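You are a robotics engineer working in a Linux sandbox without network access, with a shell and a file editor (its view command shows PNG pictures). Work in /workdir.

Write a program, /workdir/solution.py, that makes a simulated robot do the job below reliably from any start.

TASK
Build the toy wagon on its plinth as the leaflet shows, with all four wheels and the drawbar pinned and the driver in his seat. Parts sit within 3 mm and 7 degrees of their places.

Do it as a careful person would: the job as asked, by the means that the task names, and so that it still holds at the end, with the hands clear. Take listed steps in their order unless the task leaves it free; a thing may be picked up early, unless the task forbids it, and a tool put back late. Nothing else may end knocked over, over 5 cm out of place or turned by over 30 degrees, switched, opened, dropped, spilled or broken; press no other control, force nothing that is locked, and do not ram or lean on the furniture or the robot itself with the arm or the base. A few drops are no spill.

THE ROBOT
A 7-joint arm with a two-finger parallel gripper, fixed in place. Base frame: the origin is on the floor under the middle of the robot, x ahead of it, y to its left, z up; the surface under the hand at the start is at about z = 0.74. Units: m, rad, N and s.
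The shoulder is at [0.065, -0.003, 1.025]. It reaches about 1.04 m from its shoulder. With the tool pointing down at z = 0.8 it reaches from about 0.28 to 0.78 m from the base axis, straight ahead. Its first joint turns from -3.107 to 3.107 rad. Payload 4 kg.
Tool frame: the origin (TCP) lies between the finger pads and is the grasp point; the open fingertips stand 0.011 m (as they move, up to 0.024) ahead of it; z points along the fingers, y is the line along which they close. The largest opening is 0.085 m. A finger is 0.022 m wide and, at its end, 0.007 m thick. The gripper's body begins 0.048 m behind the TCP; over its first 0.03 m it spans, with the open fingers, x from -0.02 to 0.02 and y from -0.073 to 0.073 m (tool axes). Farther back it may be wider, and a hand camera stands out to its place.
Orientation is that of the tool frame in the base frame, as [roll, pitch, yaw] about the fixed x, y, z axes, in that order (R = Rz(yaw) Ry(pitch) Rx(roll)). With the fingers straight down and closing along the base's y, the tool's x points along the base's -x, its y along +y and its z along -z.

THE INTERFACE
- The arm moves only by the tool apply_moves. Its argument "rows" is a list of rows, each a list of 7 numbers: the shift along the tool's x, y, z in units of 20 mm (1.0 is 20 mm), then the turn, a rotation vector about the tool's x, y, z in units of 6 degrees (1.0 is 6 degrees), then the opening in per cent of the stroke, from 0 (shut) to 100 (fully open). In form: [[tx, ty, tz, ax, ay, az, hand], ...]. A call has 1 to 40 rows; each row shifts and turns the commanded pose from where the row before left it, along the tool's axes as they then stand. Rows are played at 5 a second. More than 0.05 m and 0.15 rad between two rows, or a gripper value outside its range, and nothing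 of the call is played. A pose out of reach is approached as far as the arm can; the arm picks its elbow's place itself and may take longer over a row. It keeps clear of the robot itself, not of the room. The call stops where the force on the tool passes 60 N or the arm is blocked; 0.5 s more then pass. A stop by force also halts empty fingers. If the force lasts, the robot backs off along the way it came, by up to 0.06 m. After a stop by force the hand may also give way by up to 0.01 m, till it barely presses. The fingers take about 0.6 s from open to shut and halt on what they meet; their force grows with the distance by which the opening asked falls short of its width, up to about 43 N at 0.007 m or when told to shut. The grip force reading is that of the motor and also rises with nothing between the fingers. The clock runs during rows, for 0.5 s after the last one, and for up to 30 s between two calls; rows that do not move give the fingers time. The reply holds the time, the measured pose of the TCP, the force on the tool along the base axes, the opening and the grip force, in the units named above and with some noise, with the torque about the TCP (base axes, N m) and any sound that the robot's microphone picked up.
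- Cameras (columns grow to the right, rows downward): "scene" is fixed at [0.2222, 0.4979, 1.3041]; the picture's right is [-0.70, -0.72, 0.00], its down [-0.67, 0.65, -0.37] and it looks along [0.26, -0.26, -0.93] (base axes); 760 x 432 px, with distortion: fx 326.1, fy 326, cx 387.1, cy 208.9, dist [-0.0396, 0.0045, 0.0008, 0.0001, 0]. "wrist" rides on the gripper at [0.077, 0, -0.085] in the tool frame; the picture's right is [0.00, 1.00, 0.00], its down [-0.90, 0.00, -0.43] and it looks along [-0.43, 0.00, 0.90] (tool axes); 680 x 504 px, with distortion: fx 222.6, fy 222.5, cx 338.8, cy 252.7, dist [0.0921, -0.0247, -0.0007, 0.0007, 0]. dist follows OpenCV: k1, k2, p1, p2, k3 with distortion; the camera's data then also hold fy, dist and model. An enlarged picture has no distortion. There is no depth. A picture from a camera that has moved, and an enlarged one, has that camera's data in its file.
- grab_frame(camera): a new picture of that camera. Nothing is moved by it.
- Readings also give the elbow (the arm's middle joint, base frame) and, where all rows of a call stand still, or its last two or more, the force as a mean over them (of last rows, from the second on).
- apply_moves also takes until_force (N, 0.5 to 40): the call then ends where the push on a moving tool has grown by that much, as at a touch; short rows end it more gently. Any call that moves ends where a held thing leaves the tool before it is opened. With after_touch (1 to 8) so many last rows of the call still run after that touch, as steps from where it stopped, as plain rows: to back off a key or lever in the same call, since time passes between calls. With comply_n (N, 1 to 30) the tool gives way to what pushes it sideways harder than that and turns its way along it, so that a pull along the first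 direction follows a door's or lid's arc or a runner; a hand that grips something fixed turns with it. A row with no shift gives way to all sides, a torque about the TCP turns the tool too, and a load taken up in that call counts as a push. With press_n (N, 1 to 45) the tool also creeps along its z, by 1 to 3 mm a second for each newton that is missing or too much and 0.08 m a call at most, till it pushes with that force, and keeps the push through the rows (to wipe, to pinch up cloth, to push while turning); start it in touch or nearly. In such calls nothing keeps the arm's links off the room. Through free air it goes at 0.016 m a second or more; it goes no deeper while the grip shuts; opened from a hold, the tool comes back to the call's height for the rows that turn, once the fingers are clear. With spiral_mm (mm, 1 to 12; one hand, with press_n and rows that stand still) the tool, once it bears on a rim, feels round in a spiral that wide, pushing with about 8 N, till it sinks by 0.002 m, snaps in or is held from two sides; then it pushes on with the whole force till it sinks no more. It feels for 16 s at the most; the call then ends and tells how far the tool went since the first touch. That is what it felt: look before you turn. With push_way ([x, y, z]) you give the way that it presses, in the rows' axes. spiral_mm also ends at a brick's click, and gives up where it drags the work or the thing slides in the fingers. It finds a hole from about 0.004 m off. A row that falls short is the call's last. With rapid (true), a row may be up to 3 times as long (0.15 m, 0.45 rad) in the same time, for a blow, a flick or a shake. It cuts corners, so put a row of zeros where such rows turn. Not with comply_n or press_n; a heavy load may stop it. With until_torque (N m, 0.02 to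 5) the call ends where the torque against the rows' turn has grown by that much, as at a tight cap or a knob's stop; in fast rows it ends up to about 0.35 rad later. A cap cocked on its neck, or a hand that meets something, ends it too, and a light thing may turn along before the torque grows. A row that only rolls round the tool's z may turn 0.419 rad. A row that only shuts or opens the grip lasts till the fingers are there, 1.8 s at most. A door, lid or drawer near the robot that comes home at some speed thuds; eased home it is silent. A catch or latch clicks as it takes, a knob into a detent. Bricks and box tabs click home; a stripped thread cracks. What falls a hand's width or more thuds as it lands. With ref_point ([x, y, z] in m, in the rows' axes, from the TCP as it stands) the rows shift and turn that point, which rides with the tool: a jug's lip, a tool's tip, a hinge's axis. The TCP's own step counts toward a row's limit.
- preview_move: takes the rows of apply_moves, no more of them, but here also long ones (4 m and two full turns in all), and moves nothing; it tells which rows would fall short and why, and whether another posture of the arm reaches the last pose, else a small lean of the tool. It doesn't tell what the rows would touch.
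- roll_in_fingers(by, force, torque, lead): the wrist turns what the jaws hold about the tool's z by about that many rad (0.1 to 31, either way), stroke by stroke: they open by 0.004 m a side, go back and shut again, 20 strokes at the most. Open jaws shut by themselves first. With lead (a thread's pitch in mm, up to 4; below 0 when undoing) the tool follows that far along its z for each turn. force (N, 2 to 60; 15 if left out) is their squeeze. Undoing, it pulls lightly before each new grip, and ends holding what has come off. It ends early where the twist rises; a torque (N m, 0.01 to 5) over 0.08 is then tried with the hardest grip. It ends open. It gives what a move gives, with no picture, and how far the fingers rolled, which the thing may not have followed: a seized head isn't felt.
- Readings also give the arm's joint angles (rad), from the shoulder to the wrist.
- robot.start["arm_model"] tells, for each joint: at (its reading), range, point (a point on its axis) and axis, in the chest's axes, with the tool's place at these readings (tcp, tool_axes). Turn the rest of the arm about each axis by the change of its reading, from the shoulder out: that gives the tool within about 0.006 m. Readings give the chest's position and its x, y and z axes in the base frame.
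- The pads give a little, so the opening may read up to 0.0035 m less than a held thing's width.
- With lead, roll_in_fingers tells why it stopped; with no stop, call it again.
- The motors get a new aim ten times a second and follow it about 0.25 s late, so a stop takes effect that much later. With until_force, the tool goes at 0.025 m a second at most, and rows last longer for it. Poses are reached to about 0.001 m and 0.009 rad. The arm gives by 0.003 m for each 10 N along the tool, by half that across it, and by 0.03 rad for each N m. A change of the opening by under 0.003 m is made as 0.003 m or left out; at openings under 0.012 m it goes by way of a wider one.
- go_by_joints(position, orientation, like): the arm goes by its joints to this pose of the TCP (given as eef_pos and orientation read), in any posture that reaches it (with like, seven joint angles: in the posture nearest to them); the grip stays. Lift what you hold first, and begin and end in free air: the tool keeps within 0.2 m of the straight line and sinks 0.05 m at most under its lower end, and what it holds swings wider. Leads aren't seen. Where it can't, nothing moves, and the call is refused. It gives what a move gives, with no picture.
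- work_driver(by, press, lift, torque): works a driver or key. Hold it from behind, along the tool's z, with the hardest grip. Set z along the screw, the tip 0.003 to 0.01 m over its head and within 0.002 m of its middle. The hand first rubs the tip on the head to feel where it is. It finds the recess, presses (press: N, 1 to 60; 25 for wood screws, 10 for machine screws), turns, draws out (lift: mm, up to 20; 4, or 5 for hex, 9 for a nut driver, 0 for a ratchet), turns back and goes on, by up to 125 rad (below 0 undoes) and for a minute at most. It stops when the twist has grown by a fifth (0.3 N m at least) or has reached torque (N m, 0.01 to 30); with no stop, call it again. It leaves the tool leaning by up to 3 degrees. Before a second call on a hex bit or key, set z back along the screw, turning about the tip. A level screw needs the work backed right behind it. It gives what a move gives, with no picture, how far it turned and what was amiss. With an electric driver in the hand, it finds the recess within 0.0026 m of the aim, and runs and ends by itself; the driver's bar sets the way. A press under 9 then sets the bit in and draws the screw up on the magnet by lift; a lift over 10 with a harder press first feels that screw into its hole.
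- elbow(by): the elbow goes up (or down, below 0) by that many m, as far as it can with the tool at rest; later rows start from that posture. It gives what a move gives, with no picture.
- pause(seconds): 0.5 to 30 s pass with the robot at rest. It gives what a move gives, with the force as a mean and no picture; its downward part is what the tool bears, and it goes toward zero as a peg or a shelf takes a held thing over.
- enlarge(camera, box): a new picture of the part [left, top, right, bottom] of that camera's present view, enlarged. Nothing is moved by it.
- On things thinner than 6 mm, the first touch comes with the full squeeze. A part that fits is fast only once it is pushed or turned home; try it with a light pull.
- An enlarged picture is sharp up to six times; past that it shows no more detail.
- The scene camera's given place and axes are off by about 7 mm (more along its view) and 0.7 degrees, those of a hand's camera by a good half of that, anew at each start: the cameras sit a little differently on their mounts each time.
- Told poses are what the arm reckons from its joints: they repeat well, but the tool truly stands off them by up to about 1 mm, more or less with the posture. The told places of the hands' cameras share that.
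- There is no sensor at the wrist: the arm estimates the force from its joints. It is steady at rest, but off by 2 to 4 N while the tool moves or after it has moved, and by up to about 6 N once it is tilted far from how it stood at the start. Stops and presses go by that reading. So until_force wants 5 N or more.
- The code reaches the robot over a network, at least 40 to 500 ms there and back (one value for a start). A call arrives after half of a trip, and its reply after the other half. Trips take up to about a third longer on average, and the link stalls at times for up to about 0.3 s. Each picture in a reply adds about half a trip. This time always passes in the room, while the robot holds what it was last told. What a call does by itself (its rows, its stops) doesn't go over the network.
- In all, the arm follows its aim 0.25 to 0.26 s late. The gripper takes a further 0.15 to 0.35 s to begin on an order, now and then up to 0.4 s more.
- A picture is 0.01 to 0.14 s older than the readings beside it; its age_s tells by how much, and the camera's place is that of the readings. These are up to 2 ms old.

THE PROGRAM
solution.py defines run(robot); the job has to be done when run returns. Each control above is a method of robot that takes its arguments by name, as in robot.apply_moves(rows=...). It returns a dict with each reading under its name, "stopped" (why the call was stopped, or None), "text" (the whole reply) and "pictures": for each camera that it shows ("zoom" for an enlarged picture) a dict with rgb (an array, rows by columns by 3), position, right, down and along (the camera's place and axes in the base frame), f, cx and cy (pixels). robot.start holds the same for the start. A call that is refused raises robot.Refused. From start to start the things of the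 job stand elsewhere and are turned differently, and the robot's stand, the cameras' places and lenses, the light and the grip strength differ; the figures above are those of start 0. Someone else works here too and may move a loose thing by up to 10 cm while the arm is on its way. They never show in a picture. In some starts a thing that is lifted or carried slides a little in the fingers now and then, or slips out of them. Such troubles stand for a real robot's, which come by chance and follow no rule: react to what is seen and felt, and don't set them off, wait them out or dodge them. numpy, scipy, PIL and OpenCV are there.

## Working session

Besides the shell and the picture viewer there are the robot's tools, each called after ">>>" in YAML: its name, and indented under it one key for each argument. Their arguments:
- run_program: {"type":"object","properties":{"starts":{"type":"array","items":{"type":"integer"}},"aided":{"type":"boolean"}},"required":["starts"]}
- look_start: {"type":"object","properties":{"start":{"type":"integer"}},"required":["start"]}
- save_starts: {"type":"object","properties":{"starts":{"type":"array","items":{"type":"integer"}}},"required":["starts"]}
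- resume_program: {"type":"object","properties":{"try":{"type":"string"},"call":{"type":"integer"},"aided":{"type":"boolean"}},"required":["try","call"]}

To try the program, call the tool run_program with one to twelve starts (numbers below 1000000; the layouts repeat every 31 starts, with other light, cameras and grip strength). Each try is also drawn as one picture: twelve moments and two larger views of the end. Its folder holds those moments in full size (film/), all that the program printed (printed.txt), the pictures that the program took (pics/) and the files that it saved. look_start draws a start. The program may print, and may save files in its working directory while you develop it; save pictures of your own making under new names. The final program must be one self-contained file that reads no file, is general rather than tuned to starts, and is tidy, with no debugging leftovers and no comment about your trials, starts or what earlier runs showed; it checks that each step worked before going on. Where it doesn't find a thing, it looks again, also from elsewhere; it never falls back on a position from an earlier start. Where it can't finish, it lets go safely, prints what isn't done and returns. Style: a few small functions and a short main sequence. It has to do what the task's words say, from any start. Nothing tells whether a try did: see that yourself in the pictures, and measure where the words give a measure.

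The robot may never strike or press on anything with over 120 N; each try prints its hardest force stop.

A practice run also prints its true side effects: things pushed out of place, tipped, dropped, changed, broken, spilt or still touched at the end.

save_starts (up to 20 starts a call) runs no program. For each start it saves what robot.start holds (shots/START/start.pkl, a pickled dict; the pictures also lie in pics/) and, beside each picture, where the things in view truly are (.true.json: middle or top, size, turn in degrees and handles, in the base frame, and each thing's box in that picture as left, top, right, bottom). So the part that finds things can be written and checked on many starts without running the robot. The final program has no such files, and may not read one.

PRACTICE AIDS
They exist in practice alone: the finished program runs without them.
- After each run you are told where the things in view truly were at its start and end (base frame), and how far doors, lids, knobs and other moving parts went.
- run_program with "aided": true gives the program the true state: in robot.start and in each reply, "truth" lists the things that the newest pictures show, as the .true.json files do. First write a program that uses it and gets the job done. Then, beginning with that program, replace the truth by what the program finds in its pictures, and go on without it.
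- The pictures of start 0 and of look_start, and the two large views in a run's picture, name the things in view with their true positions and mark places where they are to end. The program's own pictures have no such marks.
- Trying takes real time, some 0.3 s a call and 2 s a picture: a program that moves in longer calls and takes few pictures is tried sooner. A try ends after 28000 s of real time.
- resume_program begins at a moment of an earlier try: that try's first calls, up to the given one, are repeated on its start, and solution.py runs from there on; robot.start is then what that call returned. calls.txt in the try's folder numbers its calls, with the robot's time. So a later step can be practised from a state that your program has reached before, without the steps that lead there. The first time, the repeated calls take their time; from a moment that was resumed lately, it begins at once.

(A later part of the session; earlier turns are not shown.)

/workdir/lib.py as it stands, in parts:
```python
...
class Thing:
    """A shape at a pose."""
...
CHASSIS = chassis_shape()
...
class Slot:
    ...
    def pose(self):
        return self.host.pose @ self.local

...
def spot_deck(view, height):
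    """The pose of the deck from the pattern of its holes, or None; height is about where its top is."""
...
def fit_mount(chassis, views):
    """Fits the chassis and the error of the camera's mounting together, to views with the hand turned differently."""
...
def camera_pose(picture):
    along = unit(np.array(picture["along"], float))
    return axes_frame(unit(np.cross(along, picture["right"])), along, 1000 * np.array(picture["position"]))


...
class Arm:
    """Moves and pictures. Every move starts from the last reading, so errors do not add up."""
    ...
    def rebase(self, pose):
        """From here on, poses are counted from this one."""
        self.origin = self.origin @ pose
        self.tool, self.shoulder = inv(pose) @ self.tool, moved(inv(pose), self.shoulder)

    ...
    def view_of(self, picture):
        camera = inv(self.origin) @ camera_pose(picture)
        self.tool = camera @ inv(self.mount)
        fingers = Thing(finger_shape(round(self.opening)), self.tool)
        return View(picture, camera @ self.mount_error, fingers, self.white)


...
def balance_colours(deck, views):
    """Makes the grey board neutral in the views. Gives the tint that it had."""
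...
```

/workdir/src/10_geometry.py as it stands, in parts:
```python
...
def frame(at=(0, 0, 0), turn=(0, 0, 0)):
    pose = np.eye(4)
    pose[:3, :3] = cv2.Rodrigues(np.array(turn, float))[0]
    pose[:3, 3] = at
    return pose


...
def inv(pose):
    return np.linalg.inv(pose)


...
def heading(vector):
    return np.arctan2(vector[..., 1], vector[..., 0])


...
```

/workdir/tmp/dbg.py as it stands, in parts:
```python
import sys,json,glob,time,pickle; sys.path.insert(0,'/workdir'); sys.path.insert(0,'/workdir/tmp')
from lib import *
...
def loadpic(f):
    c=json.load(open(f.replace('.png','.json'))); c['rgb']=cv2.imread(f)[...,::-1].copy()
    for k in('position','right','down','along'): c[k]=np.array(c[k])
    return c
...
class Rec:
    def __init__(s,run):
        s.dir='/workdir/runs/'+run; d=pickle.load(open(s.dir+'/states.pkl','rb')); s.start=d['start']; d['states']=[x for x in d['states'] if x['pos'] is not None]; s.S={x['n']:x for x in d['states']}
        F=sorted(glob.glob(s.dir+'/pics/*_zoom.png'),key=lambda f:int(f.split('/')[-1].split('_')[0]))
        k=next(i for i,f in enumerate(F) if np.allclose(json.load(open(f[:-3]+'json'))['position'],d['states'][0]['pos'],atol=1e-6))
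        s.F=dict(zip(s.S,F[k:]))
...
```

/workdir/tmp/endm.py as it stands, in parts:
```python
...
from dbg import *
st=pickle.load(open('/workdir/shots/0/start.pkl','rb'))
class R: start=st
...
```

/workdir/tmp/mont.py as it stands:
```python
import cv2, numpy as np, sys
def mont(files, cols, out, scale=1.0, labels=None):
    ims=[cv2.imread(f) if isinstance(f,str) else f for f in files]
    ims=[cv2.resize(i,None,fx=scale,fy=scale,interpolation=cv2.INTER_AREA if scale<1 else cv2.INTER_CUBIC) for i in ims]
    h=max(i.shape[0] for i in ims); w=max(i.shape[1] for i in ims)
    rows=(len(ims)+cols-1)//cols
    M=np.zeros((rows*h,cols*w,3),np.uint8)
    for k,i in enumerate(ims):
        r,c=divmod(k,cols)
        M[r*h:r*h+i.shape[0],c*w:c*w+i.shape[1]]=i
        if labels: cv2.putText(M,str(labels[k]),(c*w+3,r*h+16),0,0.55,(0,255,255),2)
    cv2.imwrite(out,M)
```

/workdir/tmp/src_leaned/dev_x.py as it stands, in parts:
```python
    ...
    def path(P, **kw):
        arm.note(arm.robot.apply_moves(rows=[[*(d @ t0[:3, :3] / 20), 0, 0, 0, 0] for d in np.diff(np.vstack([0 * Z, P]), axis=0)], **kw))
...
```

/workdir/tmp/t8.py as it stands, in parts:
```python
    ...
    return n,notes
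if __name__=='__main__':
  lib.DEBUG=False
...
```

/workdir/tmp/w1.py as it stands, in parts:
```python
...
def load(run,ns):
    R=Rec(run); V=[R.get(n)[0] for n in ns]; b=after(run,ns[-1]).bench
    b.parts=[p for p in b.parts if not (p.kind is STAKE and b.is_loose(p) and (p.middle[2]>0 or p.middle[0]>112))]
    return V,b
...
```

>>> run_program:
  starts: [9301,9303,9304,9306,9307,9309,9311,9312,9313,9316,9322,9330]

```text
start 9301: the program ran to its end; ended at 3257 s after 1407 calls; force stops 0; side effects: none; picture: runs/055_start9301/film.png
truly, at the start (base frame, m): wooden linchpin middle [0.242, 0.702, 0.759], turned -56.0 degrees; wooden linchpin middle [0.216, 0.535, 0.759], turned 121.0 degrees; wooden linchpin middle [0.344, 0.377, 0.759], turned 142.0 degrees; wooden linchpin middle [0.593, 0.26, 0.759], turned 20.0 degrees; wooden linchpin middle [0.643, 0.353, 0.759], turned 35.0 degrees; wagon wheel middle [0.233, 0.588, 0.783], turned 49.0 degrees; wagon wheel middle [0.291, 0.656, 0.783], turned 49.0 degrees; wagon wheel middle [0.528, 0.333, 0.783], turned 49.0 degrees; wagon wheel middle [0.586, 0.401, 0.783], turned 49.0 degrees; turned stake middle [0.126, 0.695, 0.789], turned -41.0 degrees; turned stake middle [0.156, 0.729, 0.789], turned -41.0 degrees; turned stake middle [0.16, 0.665, 0.789], turned -41.0 degrees; turned stake middle [0.19, 0.699, 0.789], turned -41.0 degrees; side rail middle [0.51, 0.443, 0.757], turned -163.0 degrees; side rail middle [0.682, 0.206, 0.757], turned -35.0 degrees; drawbar middle [0.039, 0.739, 0.757], turned 176.0 degrees
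truly, at the end (base frame, m): wooden linchpin middle [0.357, 0.433, 0.812], turned 22.0 degrees; wooden linchpin middle [0.432, 0.402, 0.79], turned 105.0 degrees; wooden linchpin middle [0.315, 0.503, 0.79], turned 84.0 degrees; wooden linchpin middle [0.396, 0.597, 0.79], turned -74.0 degrees; wooden linchpin middle [0.513, 0.496, 0.79], turned -74.0 degrees; wagon wheel middle [0.328, 0.492, 0.787], turned -131.0 degrees; wagon wheel middle [0.408, 0.586, 0.787], turned 49.0 degrees; wagon wheel middle [0.419, 0.413, 0.787], turned 49.0 degrees; wagon wheel middle [0.5, 0.507, 0.787], turned 49.0 degrees; turned stake middle [0.489, 0.544, 0.837], turned 38.0 degrees; turned stake middle [0.388, 0.512, 0.837], turned 34.0 degrees; turned stake middle [0.446, 0.581, 0.837], turned -100.0 degrees; turned stake middle [0.43, 0.475, 0.837], turned -142.0 degrees; side rail middle [0.416, 0.546, 0.864], turned -41.0 degrees; side rail middle [0.46, 0.51, 0.864], turned 139.0 degrees; drawbar middle [0.331, 0.403, 0.792], turned -41.0 degrees
Setback: the linchpin has slipped out of the fingers
Setback: the stake has slipped out of the fingers
Setback: the stake has left its place
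Setback: no headway is made with the side rail
Setback: no spare stake is to be seen
Setback: the driver has slipped out of the fingers
The wagon is built.

start 9303: the program ran to its end; ended at 1598 s after 659 calls; force stops 0; side effects: none; picture: runs/055_start9303/film.png
truly, at the start (base frame, m): wooden linchpin middle [0.271, 0.577, 0.759], turned -2.0 degrees; wooden linchpin middle [0.358, 0.492, 0.759], turned -129.0 degrees; wooden linchpin middle [0.484, 0.265, 0.759], turned -104.0 degrees; wooden linchpin middle [0.469, 0.17, 0.759], turned -111.0 degrees; wagon wheel middle [0.449, 0.448, 0.783], turned 38.0 degrees; wagon wheel middle [0.519, 0.504, 0.783], turned 38.0 degrees; wagon wheel middle [0.69, 0.142, 0.783], turned 38.0 degrees; wagon wheel middle [0.761, 0.198, 0.783], turned 38.0 degrees; turned stake middle [0.365, 0.573, 0.789], turned -52.0 degrees; turned stake middle [0.4, 0.601, 0.789], turned -52.0 degrees; turned stake middle [0.392, 0.538, 0.789], turned -52.0 degrees; turned stake middle [0.428, 0.565, 0.789], turned -52.0 degrees; side rail middle [0.625, -0.024, 0.757], turned 45.0 degrees; side rail middle [0.833, 0.06, 0.757], turned 109.0 degrees; drawbar middle [0.579, 0.436, 0.757], turned -32.0 degrees; wagon seat middle [0.785, -0.025, 0.773], turned 130.0 degrees
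truly, at the end (base frame, m): wooden linchpin middle [0.513, 0.35, 0.79], turned -127.0 degrees; wooden linchpin middle [0.54, 0.273, 0.812], turned 86.0 degrees; wooden linchpin middle [0.61, 0.426, 0.79], turned 94.0 degrees; wooden linchpin middle [0.706, 0.305, 0.791], turned 84.0 degrees; wooden linchpin middle [0.609, 0.228, 0.79], turned -118.0 degrees; wagon wheel middle [0.523, 0.336, 0.787], turned 38.0 degrees; wagon wheel middle [0.621, 0.413, 0.787], turned 38.0 degrees; wagon wheel middle [0.695, 0.318, 0.787], turned 38.0 degrees; wagon wheel middle [0.598, 0.241, 0.787], turned -142.0 degrees; turned stake middle [0.586, 0.344, 0.837], turned -97.0 degrees; turned stake middle [0.621, 0.3, 0.837], turned 7.0 degrees; turned stake middle [0.691, 0.356, 0.837], turned 9.0 degrees; turned stake middle [0.657, 0.4, 0.837], turned -145.0 degrees; side rail middle [0.621, 0.372, 0.864], turned 128.0 degrees; side rail middle [0.656, 0.328, 0.864], turned 128.0 degrees; drawbar middle [0.509, 0.249, 0.792], turned -52.0 degrees
Setback: things have moved at the stake
The wagon is built.

start 9304: the program ran to its end; ended at 1610 s after 690 calls; force stops 0; side effects: none; picture: runs/055_start9304/film.png
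truly, at the start (base frame, m): wooden linchpin middle [0.269, 0.542, 0.759], turned 110.0 degrees; wooden linchpin middle [0.483, 0.595, 0.759], turned 71.0 degrees; wooden linchpin middle [0.169, 0.538, 0.759], turned 174.0 degrees; wooden linchpin middle [0.604, 0.342, 0.759], turned -51.0 degrees; wooden linchpin middle [0.517, 0.058, 0.763], turned 151.0 degrees; wagon wheel middle [0.326, 0.559, 0.783], turned 41.0 degrees; wagon wheel middle [0.393, 0.618, 0.783], turned 41.0 degrees; wagon wheel middle [0.583, 0.266, 0.783], turned 41.0 degrees; wagon wheel middle [0.651, 0.325, 0.783], turned 41.0 degrees; turned stake middle [0.235, 0.679, 0.789], turned -49.0 degrees; turned stake middle [0.269, 0.709, 0.789], turned -49.0 degrees; turned stake middle [0.265, 0.645, 0.789], turned -49.0 degrees; turned stake middle [0.299, 0.675, 0.789], turned -49.0 degrees; side rail middle [0.666, 0.233, 0.757], turned -49.0 degrees; side rail middle [0.744, 0.179, 0.757], turned -169.0 degrees; drawbar middle [0.252, 0.454, 0.757], turned 47.0 degrees
truly, at the end (base frame, m): wooden linchpin middle [0.395, 0.464, 0.79], turned -82.0 degrees; wooden linchpin middle [0.426, 0.389, 0.812], turned 103.0 degrees; wooden linchpin middle [0.497, 0.347, 0.79], turned 29.0 degrees; wooden linchpin middle [0.591, 0.428, 0.79], turned 73.0 degrees; wooden linchpin middle [0.489, 0.545, 0.79], turned 51.0 degrees; wagon wheel middle [0.407, 0.451, 0.787], turned -139.0 degrees; wagon wheel middle [0.5, 0.533, 0.787], turned 41.0 degrees; wagon wheel middle [0.485, 0.36, 0.787], turned 41.0 degrees; wagon wheel middle [0.579, 0.441, 0.787], turned -139.0 degrees; turned stake middle [0.468, 0.462, 0.837], turned -64.0 degrees; turned stake middle [0.505, 0.42, 0.837], turned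 -20.0 degrees; turned stake middle [0.573, 0.479, 0.837], turned -169.0 degrees; turned stake middle [0.537, 0.521, 0.837], turned -64.0 degrees; side rail middle [0.502, 0.491, 0.864], turned -49.0 degrees; side rail middle [0.539, 0.449, 0.864], turned 131.0 degrees; drawbar middle [0.397, 0.363, 0.792], turned -49.0 degrees
Setback: things have moved at the linchpin
The wagon is built.

start 9306: the program ran to its end; ended at 1447 s after 679 calls; force stops 0; side effects: none; picture: runs/055_start9306/film.png
truly, at the start (base frame, m): wooden linchpin middle [0.377, 0.465, 0.759], turned 30.0 degrees; wooden linchpin middle [0.338, 0.262, 0.759], turned -50.0 degrees; wooden linchpin middle [0.244, 0.314, 0.759], turned 156.0 degrees; wooden linchpin middle [0.503, 0.028, 0.759], turned 89.0 degrees; wooden linchpin middle [0.49, 0.061, 0.759], turned -115.0 degrees; wagon wheel middle [0.275, 0.442, 0.783], turned 43.0 degrees; wagon wheel middle [0.341, 0.503, 0.783], turned 43.0 degrees; wagon wheel middle [0.542, 0.157, 0.783], turned 43.0 degrees; wagon wheel middle [0.607, 0.219, 0.783], turned 43.0 degrees; turned stake middle [0.18, 0.559, 0.789], turned -47.0 degrees; turned stake middle [0.213, 0.59, 0.789], turned -47.0 degrees; turned stake middle [0.211, 0.526, 0.789], turned -47.0 degrees; turned stake middle [0.244, 0.557, 0.789], turned -47.0 degrees; side rail middle [0.685, 0.197, 0.757], turned 146.0 degrees; side rail middle [0.497, 0.2, 0.757], turned 126.0 degrees; drawbar middle [0.151, 0.616, 0.757], turned -32.0 degrees
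truly, at the end (base frame, m): wooden linchpin middle [0.453, 0.236, 0.79], turned 31.0 degrees; wooden linchpin middle [0.347, 0.349, 0.79], turned 55.0 degrees; wooden linchpin middle [0.438, 0.434, 0.79], turned 100.0 degrees; wooden linchpin middle [0.381, 0.275, 0.812], turned -133.0 degrees; wooden linchpin middle [0.544, 0.321, 0.79], turned 77.0 degrees; wagon wheel middle [0.359, 0.337, 0.787], turned -137.0 degrees; wagon wheel middle [0.45, 0.421, 0.787], turned -137.0 degrees; wagon wheel middle [0.441, 0.249, 0.787], turned 43.0 degrees; wagon wheel middle [0.532, 0.333, 0.787], turned 43.0 degrees; turned stake middle [0.459, 0.309, 0.837], turned -92.0 degrees; turned stake middle [0.42, 0.349, 0.837], turned -77.0 degrees; turned stake middle [0.524, 0.37, 0.837], turned -94.0 degrees; turned stake middle [0.486, 0.411, 0.837], turned -76.0 degrees; side rail middle [0.453, 0.381, 0.864], turned 133.0 degrees; side rail middle [0.491, 0.34, 0.864], turned -47.0 degrees; drawbar middle [0.352, 0.248, 0.792], turned -47.0 degrees
The wagon is built.

start 9307: the program ran to its end; ended at 1608 s after 737 calls; force stops 0; side effects: none; picture: runs/055_start9307/film.png
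truly, at the start (base frame, m): wooden linchpin middle [0.195, 0.726, 0.754], turned -116.0 degrees; wooden linchpin middle [0.205, 0.65, 0.759], turned -74.0 degrees; wooden linchpin middle [0.435, 0.325, 0.759], turned 121.0 degrees; wagon wheel middle [0.347, 0.532, 0.783], turned 41.0 degrees; wagon wheel middle [0.415, 0.591, 0.783], turned 41.0 degrees; wagon wheel middle [0.604, 0.238, 0.783], turned 41.0 degrees; wagon wheel middle [0.671, 0.297, 0.783], turned 41.0 degrees; turned stake middle [0.257, 0.652, 0.789], turned -49.0 degrees; turned stake middle [0.291, 0.682, 0.789], turned -49.0 degrees; turned stake middle [0.286, 0.618, 0.789], turned -49.0 degrees; turned stake middle [0.32, 0.648, 0.789], turned -49.0 degrees; side rail middle [0.565, 0.319, 0.757], turned 68.0 degrees; side rail middle [0.705, 0.057, 0.757], turned -75.0 degrees; drawbar middle [0.304, 0.409, 0.757], turned -83.0 degrees; wagon seat middle [0.33, 0.282, 0.773], turned 135.0 degrees; toy driver middle [0.507, 0.219, 0.778], turned -118.0 degrees
truly, at the end (base frame, m): wooden linchpin middle [0.518, 0.319, 0.79], turned 141.0 degrees; wooden linchpin middle [0.611, 0.401, 0.79], turned 118.0 degrees; wooden linchpin middle [0.509, 0.517, 0.79], turned -125.0 degrees; wooden linchpin middle [0.448, 0.36, 0.812], turned 83.0 degrees; wooden linchpin middle [0.416, 0.436, 0.79], turned 78.0 degrees; wagon wheel middle [0.427, 0.423, 0.787], turned 41.0 degrees; wagon wheel middle [0.521, 0.505, 0.787], turned 41.0 degrees; wagon wheel middle [0.507, 0.332, 0.787], turned 41.0 degrees; wagon wheel middle [0.6, 0.413, 0.787], turned -139.0 degrees; turned stake middle [0.489, 0.434, 0.837], turned -79.0 degrees; turned stake middle [0.526, 0.392, 0.837], turned 11.0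 degrees; turned stake middle [0.594, 0.451, 0.837], turned -80.0 degrees; turned stake middle [0.557, 0.493, 0.837], turned -94.0 degrees; side rail middle [0.523, 0.464, 0.864], turned -49.0 degrees; side rail middle [0.56, 0.422, 0.864], turned -49.0 degrees; drawbar middle [0.418, 0.334, 0.792], turned -49.0 degrees
Setback: the linchpin has slipped out of the fingers
Setback: the linchpin has slipped out of the fingers
The wagon is built.

start 9309: the program ran to its end; ended at 1860 s after 780 calls; force stops 0; side effects: none; picture: runs/055_start9309/film.png
truly, at the start (base frame, m): wooden linchpin middle [0.328, -0.09, 0.759], turned -23.0 degrees; wooden linchpin middle [0.605, 0.244, 0.759], turned -63.0 degrees; wooden linchpin middle [0.33, 0.035, 0.759], turned -92.0 degrees; wooden linchpin middle [0.393, -0.296, 0.759], turned -155.0 degrees; wooden linchpin middle [0.291, -0.109, 0.759], turned 173.0 degrees; wagon wheel middle [0.468, 0.085, 0.783], turned 1.0 degrees; wagon wheel middle [0.558, 0.086, 0.783], turned 1.0 degrees; wagon wheel middle [0.473, -0.305, 0.783], turned 1.0 degrees; wagon wheel middle [0.563, -0.304, 0.783], turned 1.0 degrees; turned stake middle [0.477, 0.235, 0.789], turned -89.0 degrees; turned stake middle [0.522, 0.235, 0.789], turned -89.0 degrees; turned stake middle [0.478, 0.19, 0.789], turned -89.0 degrees; turned stake middle [0.523, 0.19, 0.789], turned -89.0 degrees; side rail middle [0.615, -0.225, 0.757], turned 40.0 degrees; side rail middle [0.491, -0.495, 0.757], turned 18.0 degrees; drawbar middle [0.374, 0.318, 0.757], turned -67.0 degrees
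truly, at the end (base frame, m): wooden linchpin middle [0.584, -0.187, 0.79], turned 11.0 degrees; wooden linchpin middle [0.459, -0.033, 0.79], turned 35.0 degrees; wooden linchpin middle [0.46, -0.187, 0.79], turned 34.0 degrees; wooden linchpin middle [0.434, -0.11, 0.812], turned -169.0 degrees; wooden linchpin middle [0.583, -0.032, 0.79], turned -144.0 degrees; wagon wheel middle [0.46, -0.05, 0.787], turned 0.0 degrees; wagon wheel middle [0.584, -0.049, 0.787], turned 0.0 degrees; wagon wheel middle [0.46, -0.17, 0.787], turned 0.0 degrees; wagon wheel middle [0.584, -0.17, 0.787], turned 0.0 degrees; turned stake middle [0.514, -0.137, 0.837], turned 177.0 degrees; turned stake middle [0.514, -0.082, 0.837], turned -136.0 degrees; turned stake middle [0.604, -0.137, 0.837], turned -123.0 degrees; turned stake middle [0.604, -0.081, 0.837], turned -135.0 degrees; side rail middle [0.559, -0.081, 0.864], turned 91.0 degrees; side rail middle [0.559, -0.137, 0.864], turned 90.0 degrees; drawbar middle [0.395, -0.11, 0.792], turned -90.0 degrees
Setback: things have moved at the side rail
The wagon is built.

start 9311: the program ran to its end; ended at 1897 s after 809 calls; force stops 0; side effects: none; picture: runs/055_start9311/film.png
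truly, at the start (base frame, m): wooden linchpin middle [0.237, 0.631, 0.759], turned 101.0 degrees; wooden linchpin middle [0.014, 0.435, 0.757], turned -116.0 degrees; wooden linchpin middle [0.324, 0.103, 0.759], turned 84.0 degrees; wooden linchpin middle [0.345, 0.067, 0.755], turned -45.0 degrees; wagon wheel middle [0.255, 0.428, 0.783], turned 43.0 degrees; wagon wheel middle [0.321, 0.489, 0.783], turned 43.0 degrees; wagon wheel middle [0.52, 0.142, 0.783], turned 43.0 degrees; wagon wheel middle [0.586, 0.203, 0.783], turned 43.0 degrees; turned stake middle [0.161, 0.546, 0.789], turned -47.0 degrees; turned stake middle [0.194, 0.576, 0.789], turned -47.0 degrees; turned stake middle [0.192, 0.513, 0.789], turned -47.0 degrees; turned stake middle [0.225, 0.543, 0.789], turned -47.0 degrees; side rail middle [0.554, -0.052, 0.757], turned 120.0 degrees; side rail middle [0.452, 0.202, 0.757], turned -39.0 degrees; drawbar middle [0.188, 0.266, 0.757], turned -124.0 degrees; wagon seat middle [0.709, 0.034, 0.773], turned -141.0 degrees
truly, at the end (base frame, m): wooden linchpin middle [0.327, 0.334, 0.79], turned -104.0 degrees; wooden linchpin middle [0.361, 0.26, 0.812], turned 46.0 degrees; wooden linchpin middle [0.418, 0.419, 0.79], turned -81.0 degrees; wooden linchpin middle [0.523, 0.305, 0.79], turned 53.0 degrees; wooden linchpin middle [0.432, 0.221, 0.79], turned -89.0 degrees; wagon wheel middle [0.339, 0.322, 0.787], turned -137.0 degrees; wagon wheel middle [0.43, 0.406, 0.787], turned 42.0 degrees; wagon wheel middle [0.421, 0.233, 0.787], turned 43.0 degrees; wagon wheel middle [0.512, 0.317, 0.787], turned 43.0 degrees; turned stake middle [0.438, 0.293, 0.837], turned -91.0 degrees; turned stake middle [0.4, 0.335, 0.837], turned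 -81.0 degrees; turned stake middle [0.504, 0.354, 0.837], turned -103.0 degrees; turned stake middle [0.467, 0.395, 0.837], turned -78.0 degrees; side rail middle [0.471, 0.324, 0.864], turned 133.0 degrees; side rail middle [0.434, 0.366, 0.864], turned -47.0 degrees; drawbar middle [0.332, 0.233, 0.792], turned -47.0 degrees
Setback: the linchpin has left its place
The wagon is built.

start 9312: the program ran to its end; ended at 1776 s after 709 calls; force stops 0; side effects: none; picture: runs/055_start9312/film.png
truly, at the start (base frame, m): wooden linchpin middle [0.199, 0.705, 0.759], turned 173.0 degrees; wooden linchpin middle [0.427, 0.345, 0.759], turned 165.0 degrees; wooden linchpin middle [0.453, 0.643, 0.759], turned -60.0 degrees; wooden linchpin middle [0.691, 0.248, 0.759], turned 51.0 degrees; wooden linchpin middle [0.363, 0.302, 0.759], turned -126.0 degrees; wagon wheel middle [0.328, 0.56, 0.783], turned 49.0 degrees; wagon wheel middle [0.387, 0.628, 0.783], turned 49.0 degrees; wagon wheel middle [0.62, 0.302, 0.783], turned 49.0 degrees; wagon wheel middle [0.68, 0.37, 0.783], turned 49.0 degrees; turned stake middle [0.222, 0.667, 0.789], turned -41.0 degrees; turned stake middle [0.252, 0.701, 0.789], turned -41.0 degrees; turned stake middle [0.256, 0.638, 0.789], turned -41.0 degrees; turned stake middle [0.286, 0.671, 0.789], turned -41.0 degrees; side rail middle [0.625, 0.097, 0.757], turned 61.0 degrees; side rail middle [0.803, 0.165, 0.757], turned 112.0 degrees; drawbar middle [0.591, 0.406, 0.757], turned 111.0 degrees
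truly, at the end (base frame, m): wooden linchpin middle [0.45, 0.404, 0.812], turned 28.0 degrees; wooden linchpin middle [0.409, 0.475, 0.79], turned -98.0 degrees; wooden linchpin middle [0.491, 0.567, 0.79], turned -158.0 degrees; wooden linchpin middle [0.524, 0.372, 0.79], turned -166.0 degrees; wooden linchpin middle [0.607, 0.464, 0.79], turned 29.0 degrees; wagon wheel middle [0.422, 0.463, 0.787], turned 48.0 degrees; wagon wheel middle [0.504, 0.556, 0.787], turned 48.0 degrees; wagon wheel middle [0.594, 0.476, 0.787], turned 48.0 degrees; wagon wheel middle [0.513, 0.382, 0.787], turned -132.0 degrees; turned stake middle [0.524, 0.445, 0.837], turned 2.0 degrees; turned stake middle [0.482, 0.482, 0.837], turned -88.0 degrees; turned stake middle [0.583, 0.513, 0.837], turned 18.0 degrees; turned stake middle [0.542, 0.549, 0.837], turned -42.0 degrees; side rail middle [0.511, 0.515, 0.864], turned 138.0 degrees; side rail middle [0.553, 0.479, 0.864], turned 139.0 degrees; drawbar middle [0.423, 0.375, 0.792], turned -42.0 degrees
Setback: things have moved at the linchpin
Setback: the fingers have missed the linchpin
The wagon is built.

start 9313: the program ran to its end; ended at 1474 s after 702 calls; force stops 0; side effects: none; picture: runs/055_start9313/film.png
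truly, at the start (base frame, m): wooden linchpin middle [0.043, 0.473, 0.759], turned 157.0 degrees; wooden linchpin middle [0.237, 0.239, 0.759], turned -42.0 degrees; wooden linchpin middle [0.168, 0.69, 0.759], turned 44.0 degrees; wooden linchpin middle [0.257, 0.2, 0.759], turned -42.0 degrees; wooden linchpin middle [0.61, 0.053, 0.759], turned 92.0 degrees; wagon wheel middle [0.261, 0.464, 0.783], turned 41.0 degrees; wagon wheel middle [0.329, 0.524, 0.783], turned 41.0 degrees; wagon wheel middle [0.518, 0.17, 0.783], turned 41.0 degrees; wagon wheel middle [0.586, 0.23, 0.783], turned 41.0 degrees; turned stake middle [0.171, 0.585, 0.789], turned -49.0 degrees; turned stake middle [0.205, 0.614, 0.789], turned -49.0 degrees; turned stake middle [0.201, 0.551, 0.789], turned -49.0 degrees; turned stake middle [0.235, 0.58, 0.789], turned -49.0 degrees; side rail middle [0.585, 0.296, 0.757], turned -49.0 degrees; side rail middle [0.568, -0.031, 0.757], turned 79.0 degrees; drawbar middle [0.308, 0.414, 0.757], turned 130.0 degrees
truly, at the end (base frame, m): wooden linchpin middle [0.425, 0.451, 0.79], turned 99.0 degrees; wooden linchpin middle [0.331, 0.369, 0.79], turned -127.0 degrees; wooden linchpin middle [0.526, 0.334, 0.79], turned 93.0 degrees; wooden linchpin middle [0.362, 0.294, 0.812], turned 79.0 degrees; wooden linchpin middle [0.433, 0.252, 0.79], turned 95.0 degrees; wagon wheel middle [0.342, 0.356, 0.787], turned -139.0 degrees; wagon wheel middle [0.436, 0.437, 0.787], turned -139.0 degrees; wagon wheel middle [0.422, 0.265, 0.787], turned 41.0 degrees; wagon wheel middle [0.515, 0.347, 0.787], turned 41.0 degrees; turned stake middle [0.441, 0.325, 0.837], turned -94.0 degrees; turned stake middle [0.404, 0.367, 0.837], turned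 -84.0 degrees; turned stake middle [0.509, 0.384, 0.837], turned -93.0 degrees; turned stake middle [0.472, 0.426, 0.837], turned -79.0 degrees; side rail middle [0.438, 0.397, 0.864], turned -49.0 degrees; side rail middle [0.474, 0.355, 0.864], turned 131.0 degrees; drawbar middle [0.333, 0.268, 0.792], turned -49.0 degrees
Setback: the fingers have missed the linchpin
The wagon is built.

start 9316: the program ran to its end; ended at 1693 s after 704 calls; force stops 0; side effects: none; picture: runs/055_start9316/film.png
truly, at the start (base frame, m): wooden linchpin middle [0.164, 0.575, 0.759], turned -82.0 degrees; wooden linchpin middle [0.173, 0.555, 0.757], turned -52.0 degrees; wooden linchpin middle [0.433, 0.594, 0.759], turned -31.0 degrees; wooden linchpin middle [0.796, 0.098, 0.759], turned 43.0 degrees; wooden linchpin middle [0.562, 0.148, 0.759], turned -180.0 degrees; wagon wheel middle [0.388, 0.493, 0.783], turned 49.0 degrees; wagon wheel middle [0.447, 0.561, 0.783], turned 49.0 degrees; wagon wheel middle [0.684, 0.239, 0.783], turned 49.0 degrees; wagon wheel middle [0.742, 0.307, 0.783], turned 49.0 degrees; turned stake middle [0.282, 0.599, 0.789], turned -41.0 degrees; turned stake middle [0.311, 0.633, 0.789], turned -41.0 degrees; turned stake middle [0.316, 0.57, 0.789], turned -41.0 degrees; turned stake middle [0.345, 0.604, 0.789], turned -41.0 degrees; side rail middle [0.904, 0.165, 0.757], turned 169.0 degrees; side rail middle [0.76, 0.196, 0.757], turned -97.0 degrees; drawbar middle [0.494, 0.26, 0.757], turned -149.0 degrees
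truly, at the end (base frame, m): wooden linchpin middle [0.55, 0.502, 0.79], turned -74.0 degrees; wooden linchpin middle [0.668, 0.401, 0.79], turned -172.0 degrees; wooden linchpin middle [0.587, 0.307, 0.79], turned 83.0 degrees; wooden linchpin middle [0.469, 0.408, 0.79], turned -98.0 degrees; wooden linchpin middle [0.511, 0.338, 0.812], turned 51.0 degrees; wagon wheel middle [0.482, 0.397, 0.787], turned -131.0 degrees; wagon wheel middle [0.563, 0.491, 0.787], turned 50.0 degrees; wagon wheel middle [0.655, 0.412, 0.787], turned 49.0 degrees; wagon wheel middle [0.574, 0.318, 0.787], turned 49.0 degrees; turned stake middle [0.542, 0.417, 0.837], turned -86.0 degrees; turned stake middle [0.585, 0.381, 0.837], turned -59.0 degrees; turned stake middle [0.643, 0.449, 0.837], turned -96.0 degrees; turned stake middle [0.601, 0.485, 0.837], turned -131.0 degrees; side rail middle [0.614, 0.415, 0.864], turned 139.0 degrees; side rail middle [0.571, 0.451, 0.864], turned -41.0 degrees; drawbar middle [0.486, 0.308, 0.792], turned -41.0 degrees
The wagon is built.

start 9322: the program ran to its end; ended at 1668 s after 730 calls; force stops 0; side effects: none; picture: runs/055_start9322/film.png
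truly, at the start (base frame, m): wooden linchpin middle [0.197, 0.237, 0.759], turned 73.0 degrees; wooden linchpin middle [0.24, 0.302, 0.759], turned 70.0 degrees; wooden linchpin middle [0.031, 0.603, 0.759], turned -127.0 degrees; wooden linchpin middle [0.501, 0.29, 0.759], turned 144.0 degrees; wagon wheel middle [0.207, 0.467, 0.783], turned 43.0 degrees; wagon wheel middle [0.273, 0.528, 0.783], turned 43.0 degrees; wagon wheel middle [0.473, 0.181, 0.783], turned 43.0 degrees; wagon wheel middle [0.538, 0.243, 0.783], turned 43.0 degrees; turned stake middle [0.113, 0.584, 0.789], turned -47.0 degrees; turned stake middle [0.146, 0.615, 0.789], turned -47.0 degrees; turned stake middle [0.143, 0.551, 0.789], turned -47.0 degrees; turned stake middle [0.176, 0.582, 0.789], turned -47.0 degrees; side rail middle [0.512, 0.155, 0.757], turned 139.0 degrees; side rail middle [0.567, 0.059, 0.757], turned -9.0 degrees; drawbar middle [0.163, 0.351, 0.757], turned -61.0 degrees; wagon seat middle [0.632, 0.138, 0.773], turned -150.0 degrees
truly, at the end (base frame, m): wooden linchpin middle [0.313, 0.299, 0.812], turned -97.0 degrees; wooden linchpin middle [0.384, 0.26, 0.79], turned 55.0 degrees; wooden linchpin middle [0.279, 0.374, 0.79], turned -35.0 degrees; wooden linchpin middle [0.37, 0.458, 0.79], turned 33.0 degrees; wooden linchpin middle [0.475, 0.344, 0.79], turned -38.0 degrees; wagon wheel middle [0.291, 0.361, 0.787], turned -137.0 degrees; wagon wheel middle [0.382, 0.445, 0.787], turned -137.0 degrees; wagon wheel middle [0.373, 0.273, 0.787], turned 43.0 degrees; wagon wheel middle [0.463, 0.357, 0.787], turned 43.0 degrees; turned stake middle [0.39, 0.333, 0.837], turned -91.0 degrees; turned stake middle [0.353, 0.374, 0.837], turned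 -77.0 degrees; turned stake middle [0.456, 0.395, 0.837], turned -78.0 degrees; turned stake middle [0.419, 0.435, 0.837], turned -80.0 degrees; side rail middle [0.385, 0.405, 0.864], turned 133.0 degrees; side rail middle [0.423, 0.364, 0.864], turned 133.0 degrees; drawbar middle [0.284, 0.272, 0.792], turned -47.0 degrees
Setback: things have moved at the linchpin
Setback: the arm does not get where it should
The wagon is built.

start 9330: the program ran to its end; ended at 3509 s after 1365 calls; force stops 0; side effects: none; picture: runs/055_start9330/film.png
truly, at the start (base frame, m): wooden linchpin middle [0.233, 0.707, 0.759], turned -166.0 degrees; wooden linchpin middle [0.432, 0.525, 0.759], turned -68.0 degrees; wooden linchpin middle [0.125, 0.641, 0.754], turned -110.0 degrees; wooden linchpin middle [0.362, 0.32, 0.759], turned -171.0 degrees; wooden linchpin middle [0.434, 0.27, 0.759], turned -22.0 degrees; wagon wheel middle [0.356, 0.529, 0.783], turned 48.0 degrees; wagon wheel middle [0.416, 0.596, 0.783], turned 48.0 degrees; wagon wheel middle [0.647, 0.27, 0.783], turned 48.0 degrees; wagon wheel middle [0.707, 0.337, 0.783], turned 48.0 degrees; turned stake middle [0.251, 0.637, 0.789], turned -42.0 degrees; turned stake middle [0.281, 0.67, 0.789], turned -42.0 degrees; turned stake middle [0.285, 0.607, 0.789], turned -42.0 degrees; turned stake middle [0.315, 0.64, 0.789], turned -42.0 degrees; side rail middle [0.66, 0.428, 0.757], turned -96.0 degrees; side rail middle [0.665, 0.232, 0.757], turned 140.0 degrees; drawbar middle [0.284, 0.399, 0.757], turned -119.0 degrees
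truly, at the end (base frame, m): wooden linchpin middle [0.684, 0.061, 0.759], turned 168.0 degrees; wooden linchpin middle [0.635, 0.432, 0.79], turned 120.0 degrees; wooden linchpin middle [0.553, 0.34, 0.79], turned 81.0 degrees; wooden linchpin middle [0.519, 0.535, 0.79], turned -97.0 degrees; wooden linchpin middle [0.437, 0.442, 0.79], turned -120.0 degrees; wagon wheel middle [0.45, 0.431, 0.787], turned 48.0 degrees; wagon wheel middle [0.532, 0.524, 0.787], turned 48.0 degrees; wagon wheel middle [0.622, 0.444, 0.787], turned 48.0 degrees; wagon wheel middle [0.541, 0.35, 0.787], turned -132.0 degrees; turned stake middle [0.251, 0.637, 0.789], turned -42.0 degrees; turned stake middle [0.281, 0.67, 0.789], turned -42.0 degrees; turned stake middle [0.285, 0.607, 0.789], turned -42.0 degrees; turned stake middle [0.315, 0.64, 0.789], turned -42.0 degrees; side rail middle [0.78, 0.126, 0.757], turned -42.0 degrees; side rail middle [0.665, 0.232, 0.757], turned 140.0 degrees; drawbar middle [0.452, 0.342, 0.792], turned -41.0 degrees
Setback: the linchpin has slipped out of the fingers
Setback: the linchpin has slipped out of the fingers
Setback: the linchpin has slipped out of the fingers
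Setback: the linchpin does not show well in the fingers
Setback: the linchpin does not show well in the fingers
Setback: the linchpin does not show well in the fingers
Setback: the linchpin does not show well in the fingers
Setback: no spare linchpin is to be seen
Setback: no spare linchpin is to be seen
Setback: no spare linchpin is to be seen
Not done: linchpin, stake, stake, stake, stake, side rail, side rail, seat, driver
```

```bash
cd /workdir; D=runs/055_start9330; cat $D/printed.txt | head -20; wc -l $D/calls.txt; sed -n '1,3p;1360,1366p' $D/calls.txt | cut -c1-220; ls $D/pics | wc -l; ls $D/pics | sort -n | tail -4; ls $D/pics | sort -n | head -6
```

```text
Setback: the linchpin has slipped out of the fingers
Setback: the linchpin has slipped out of the fingers
Setback: the linchpin has slipped out of the fingers
Setback: the linchpin does not show well in the fingers
Setback: the linchpin does not show well in the fingers
Setback: the linchpin does not show well in the fingers
Setback: the linchpin does not show well in the fingers
Setback: no spare linchpin is to be seen
Setback: no spare linchpin is to be seen
Setback: no spare linchpin is to be seen
Not done: linchpin, stake, stake, stake, stake, side rail, side rail, seat, driver
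1365 runs/055_start9330/calls.txt
1 0.1 s enlarge
2 2.8 s apply_moves
3 2.9 s enlarge
1360 3498.4 s enlarge
1361 3502.9 s apply_moves
1362 3503.0 s enlarge
1363 3505.4 s apply_moves
1364 3505.5 s enlarge
1365 3509.3 s apply_moves
1002
1434_zoom.json
1434_zoom.png
1436_zoom.json
1436_zoom.png
000_scene.json
000_scene.png
000_wrist.json
000_wrist.png
001_zoom.json
001_zoom.png
```

View /workdir/runs/055_start9330/film.png

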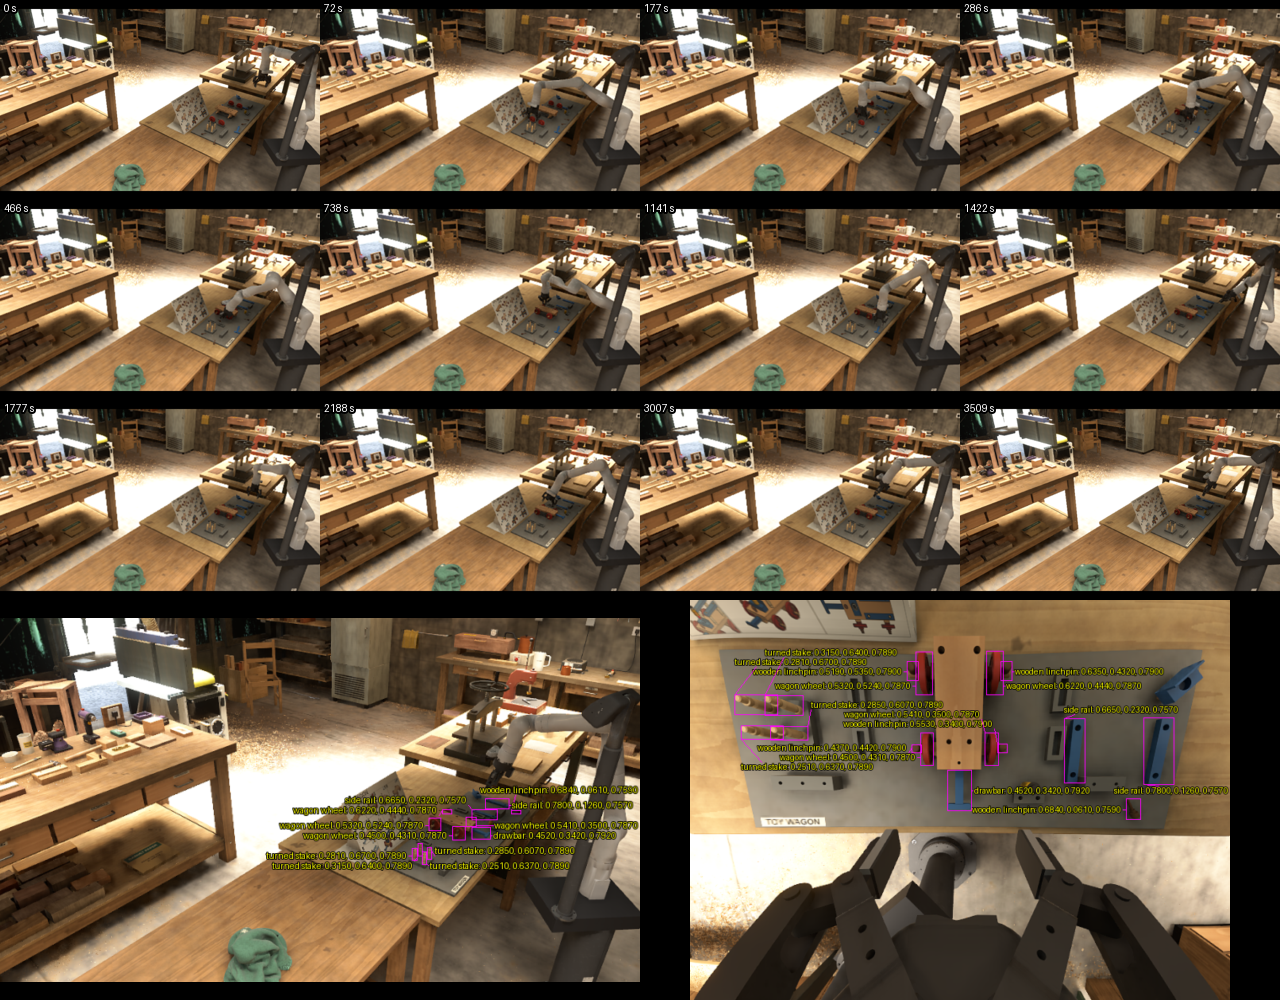

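```bash
cd /workdir && sed -n '/def track/,$p' src/50_bench.py; sed -n '175,230p' src/30_vision.py | grep -n "def \|return" ; sed -n '/^def coverage/,/^$/p' src/*.py; cat src/dev_log.py
```

```text
    def track(self, views):
        """Follows the loose parts that the views take in, and forgets those that are no longer where they were."""
        for part in list(filter(self.is_loose, self.parts)):
            others = self.others(part)
            if any(view.shows(part.corners, others).mean() > 0.6 for view in views):
                part.pose, score = fit(part, views, LEVEL, others)
                if DEBUG: print('   track', part.kind.name, part.middle.round(1), round(score, 2))
                if score < SURE:
                    self.parts.remove(part)

    def discover(self, views):
        """Adds the loose parts that the views show. Gives those that are in doubt, the likeliest first."""
        doubts = []
        for colour in (RED, BLUE, YELLOW, BROWN) + (WOOD,) * (STAKE in self.missing()):
            evidence = {view: self.evidence(view, colour) for view in views}
            for view in views:
                tried = [(-99, -99)]
                while patch := self.next_patch(view, evidence[view], tried):
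                    tried.append(patch[0])
                    part = self.identify(colour, evidence, view, *patch)
                    if DEBUG and part: print('   blob', part.kind.name, part.middle.round(1), part.pose[2, :3].round(2), round(part.score, 2))
                    if part is not None and part.score > (0.45 if part.kind in self.missing() else 0.6):
                        self.parts.append(part)
                        evidence = {each: self.evidence(each, colour) for each in views}
                    elif part is not None:
                        doubts.append(part)
        for part in self.stakes_on_wood(views) if STAKE in self.missing() else ():
            (self.parts if part.score > 0.6 and STAKE in self.missing() else doubts).append(part)
        return sorted((part for part in doubts if part.score > 0.05), key=lambda part: -part.score)
3:    return cv2.remap(picture, pixels.astype(np.float32), None, cv2.INTER_LINEAR)
6:def spot_deck(view, height):
15:        return None
28:    return pose
31:def rough_mount(chassis, views):
39:    return np.linalg.lstsq(np.vstack(rows), np.concatenate(gaps), rcond=None)[0].reshape(2, 3)
42:def fit_mount(chassis, views):
56:    return error, np.mean(found & (np.abs(gaps) < 0.3 + 0.8 * grain))
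def coverage(part, evidence):
    """From 0 to 1, how well a part's outline and the evidence near it cover each other in the views."""
    agreed = disputed = 0
    for view, marks in evidence.items():
        own = view.draw(np.zeros(marks.shape, np.uint8), part, [part.kind.colour])
        gap = cv2.distanceTransform(1 - own, cv2.DIST_L2, 3)
        agreed += np.sum(marks[gap == 0] > 0)
        disputed += np.sum(marks[gap == 0] < 0) + np.sum(marks[(gap > 1) & (gap < 6 / view.grain(part.middle))] > 0)
    return agreed / (agreed + disputed + 1)

import pickle, time, builtins, traceback
_run = run
RESUME = None      # (run folder, call)
DROPS = {}
NEAR = {}
EXPERIMENT = None  # function of the builder
MAX_CALLS, MAX_TIME, MAX_SETBACKS = 1100, 5400, 7
S = dict(n=0, b=None, last=None, truth=[], setbacks=0)
class Watchdog(BaseException): pass
def truth_of(word, near=None):
    o = inv(S['b'].arm.origin)
    T = [(t['name'][:12], moved(o, 1000 * np.array(t['centre'])).round(1), t.get('tilt')) for t in S['truth'] if word in t['name']]
    return T if near is None else min(T, key=lambda t: norm(t[1] - near), default=None)
def restore(robot, folder, call):
    d = pickle.load(open(f'/workdir/runs/{folder}/states.pkl', 'rb'))
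    st = [s for s in d['states'] if s['n'] <= call][-1]
    later = [s for s in d['states'] if s['n'] == call + 1]
    st = later[0] if later else st
    class Old: start = d['start']
    S['start'] = d['start']
    arm = Arm(Old); arm.robot = robot; arm.rebase(st['origin']); arm.mount_error = st['err']; arm.white = st['white']
    B = Builder(arm); b = B.bench
    b.parts = [Part(KINDS[k], p) for k, p in st['parts']]
    for f, p in zip(b.fixtures, st['fix']): f.pose = p
    if st['held']:
        k, B.grasp, B.width = st['held']; B.held = Part(KINDS[k], arm.tool @ B.grasp)
    arm.note(robot.pause(seconds=0.5)); arm.asked = 0 if st['held'] else arm.opening
    return B
def run(robot):
    log = open('log.txt', 'w'); states = []; t0 = time.time(); brief = []
    S['n'] = first = RESUME[1] if RESUME else 0; S['start'] = dict(robot.start)
    def pr(*a):
        line = ' '.join(str(x) for x in a)
        log.write(f"{S['n']:4d} {line}\n"); log.flush()
        if not line.startswith((' ', 'STEP')): brief.append(f"{S['n']}:{line}")
        S['setbacks'] += line.startswith('Setback')
        if S['setbacks'] > MAX_SETBACKS: S['setbacks'] = -99; raise Watchdog('setbacks')
    globals()['print'] = pr
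    np.set_printoptions(suppress=True, precision=2, linewidth=200)
    class Spy:
        def __getattr__(self, k):
            f = getattr(robot, k)
            if k in ('start', 'Refused'): return f
            def call(**kw):
                if S['n'] - first > MAX_CALLS or time.time() - t0 > MAX_TIME: raise Watchdog('calls or time')
                if S.get('drop') and k == 'apply_moves' and len(kw['rows']) > 4:
                    S['drop'] = False; rows = [list(x) for x in kw['rows'][:rng.integers(4, 15)]]
                    for x in rows[-3:]: x[6] = min(100, (S['b'].width + 12) / 0.85)
                    f(rows=rows); S['n'] += 1; kw = dict(rows=[[0] * 7]); pr('DROP', S['b'].held.kind.name)
                    r = dict(f(**kw), stopped='stopped at a made drop')
                else: r = f(**kw)
                S['n'] += 1; S['last'] = r
                if r.get('truth'): S['truth'] = r['truth']
                if r.get('stopped'): pr('      stopped:', str(r['stopped'])[11:60])
                if S['b']:
                    b = S['b']; a = b.arm
                    states.append(dict(n=S['n'], call=k, origin=a.origin, mount=a.mount, err=a.mount_error, white=a.white, opening=a.opening, joints=a.joints,
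                        parts=[(KINDS.index(p.kind), p.pose) for p in b.bench.parts], fix=[f.pose for f in b.bench.fixtures],
                        held=b.held and (KINDS.index(b.held.kind), b.grasp, b.width), truth=r.get('truth'),
                        pos=np.array(r['pictures']['zoom']['position']) if k == 'enlarge' else None))
                return r
            return call
    rng = np.random.default_rng(int(robot.start['pictures']['wrist']['rgb'].sum()) if not RESUME else 1)
    lift = Builder.lift
    def spy_lift(self, out):
        lift(self, out); S['drop'] = rng.random() < DROPS.get(self.held.kind.name, 0)
    Builder.lift = spy_lift
    put_in = Builder.put_in
    def spy_put_in(self, slot, tool):
        if slot in self.bench.places and rng.random() < NEAR.get(slot.kind.name, 0) and S.setdefault('near', []).count(slot) < 1:
            S['near'].append(slot)
            for _ in range(200):
                p = shifted(tool, slot.way * (slot.depth + 7) + np.r_[rng.normal(size=2) * (20, 28), rng.uniform(0, 25)]) @ frame(turn=rng.normal(size=3) * 0.1)
                if clearance(np.vstack([self.balls(), hand_balls(self.width + 14)]), p, self.bench.others() + self.bench.floors)[0] > 4 and self.arm.strain(p) < 15:
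                    self.travel(p); name = self.held.kind.name; self.arm.set_fingers(self.width + 12); self.held = None
                    self.arm.move(shifted(self.arm.tool, 30 * Z), 8)
                    raise Setback('MADE ' + name)
        put_in(self, slot, tool)
    Builder.put_in = spy_put_in
    init = Builder.__init__
    def spy_init(self, *a):
        init(self, *a); S['b'] = self
    Builder.__init__ = spy_init
    try:
        if RESUME: (EXPERIMENT or build)(restore(Spy(), *RESUME))
        else: _run(Spy())
    except Watchdog as w:
        pr('WATCHDOG', w)
    except Exception:
        pr('CRASH', traceback.format_exc()[-700:])
    pickle.dump(dict(states=states, start=S['start']), open('states.pkl', 'wb'))
    builtins.print(' | '.join(brief)[-1500:], f"| {S['n'] - first} calls {time.time()-t0:.0f}s cpu {time.process_time():.0f}s")
```

```bash
cd /workdir && cat > tmp/plain.py <<'P'
"""views of a run made without dev_log"""
import sys,os; sys.path.insert(0,'/workdir/tmp')
from dbg import *
class Plain:
    def __init__(s,run):
        s.dir='/workdir/runs/'+run
        fs=sorted(glob.glob(s.dir+'/pics/*_zoom.png'),key=lambda f:int(os.path.basename(f).split('_')[0]))
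        calls=[l.split() for l in open(s.dir+'/calls.txt')]
        ns=[(int(c[0]),float(c[1])) for c in calls if c[3]=='enlarge']
        assert len(ns)==len(fs),(len(ns),len(fs))
        s.F={n:f for (n,t),f in zip(ns,fs)}; s.T=dict(ns)
        s.start=pickle.load(open('/workdir/shots/0/start.pkl','rb')); s.arm=arm=Arm(s)
        cache=s.dir.replace('/runs/','/tmp/cal_')+'.pkl'
        if not os.path.exists(cache):
            N=list(s.F); k=next(i for i,n in enumerate(N) if spot_deck(arm.view_of(loadpic(s.F[n])),815.) is not None)
            views=[arm.view_of(loadpic(s.F[n])) for n in N[k+1:k+5]]
            deck=spot_deck(views[0],815.); white=balance_colours(deck,views); ch=Thing(CHASSIS,deck)
            err,sc=fit_mount(ch,views); print('cal',sc,white)
            pickle.dump((white,err,frame(ch.pose[:3,3],Z*heading(ch.pose[:3,0]))),open(cache,'wb'))
        arm.white,arm.mount_error,o=pickle.load(open(cache,'rb')); arm.rebase(o)
    def view(s,n,opening=85):
        s.arm.opening=opening; return s.arm.view_of(loadpic(s.F[n]))
    def tool(s,n):
        c=json.load(open(s.F[n][:-3]+'json'))
        for k in('position','right','down','along'): c[k]=np.array(c[k])
        return inv(s.arm.origin)@camera_pose(c)@inv(s.arm.mount),c['f']
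if __name__=='__main__':
    P=Plain(sys.argv[1]); a,b=int(sys.argv[2]),int(sys.argv[3]); zmax=float(sys.argv[4]) if len(sys.argv)>4 else 999
    print('; '.join('%d %s'%(n,P.tool(n)[0][:3,3].round().astype(int).tolist()) for n in P.F if a<=n<=b and P.tool(n)[0][2,3]<zmax))
P
OMP_NUM_THREADS=1 python3 tmp/plain.py 055_start9330 500 1365 25
```

```text
cal 0.9590071455434374 [1.38 0.95 0.67]
507 [-1, 404, 21]; 531 [-84, 185, 17]; 581 [-157, 41, 15]; 589 [-136, 283, 24]; 596 [-148, 326, 23]; 747 [-232, -396, 7]; 797 [-153, 48, 21]; 805 [-136, 284, 24]
```

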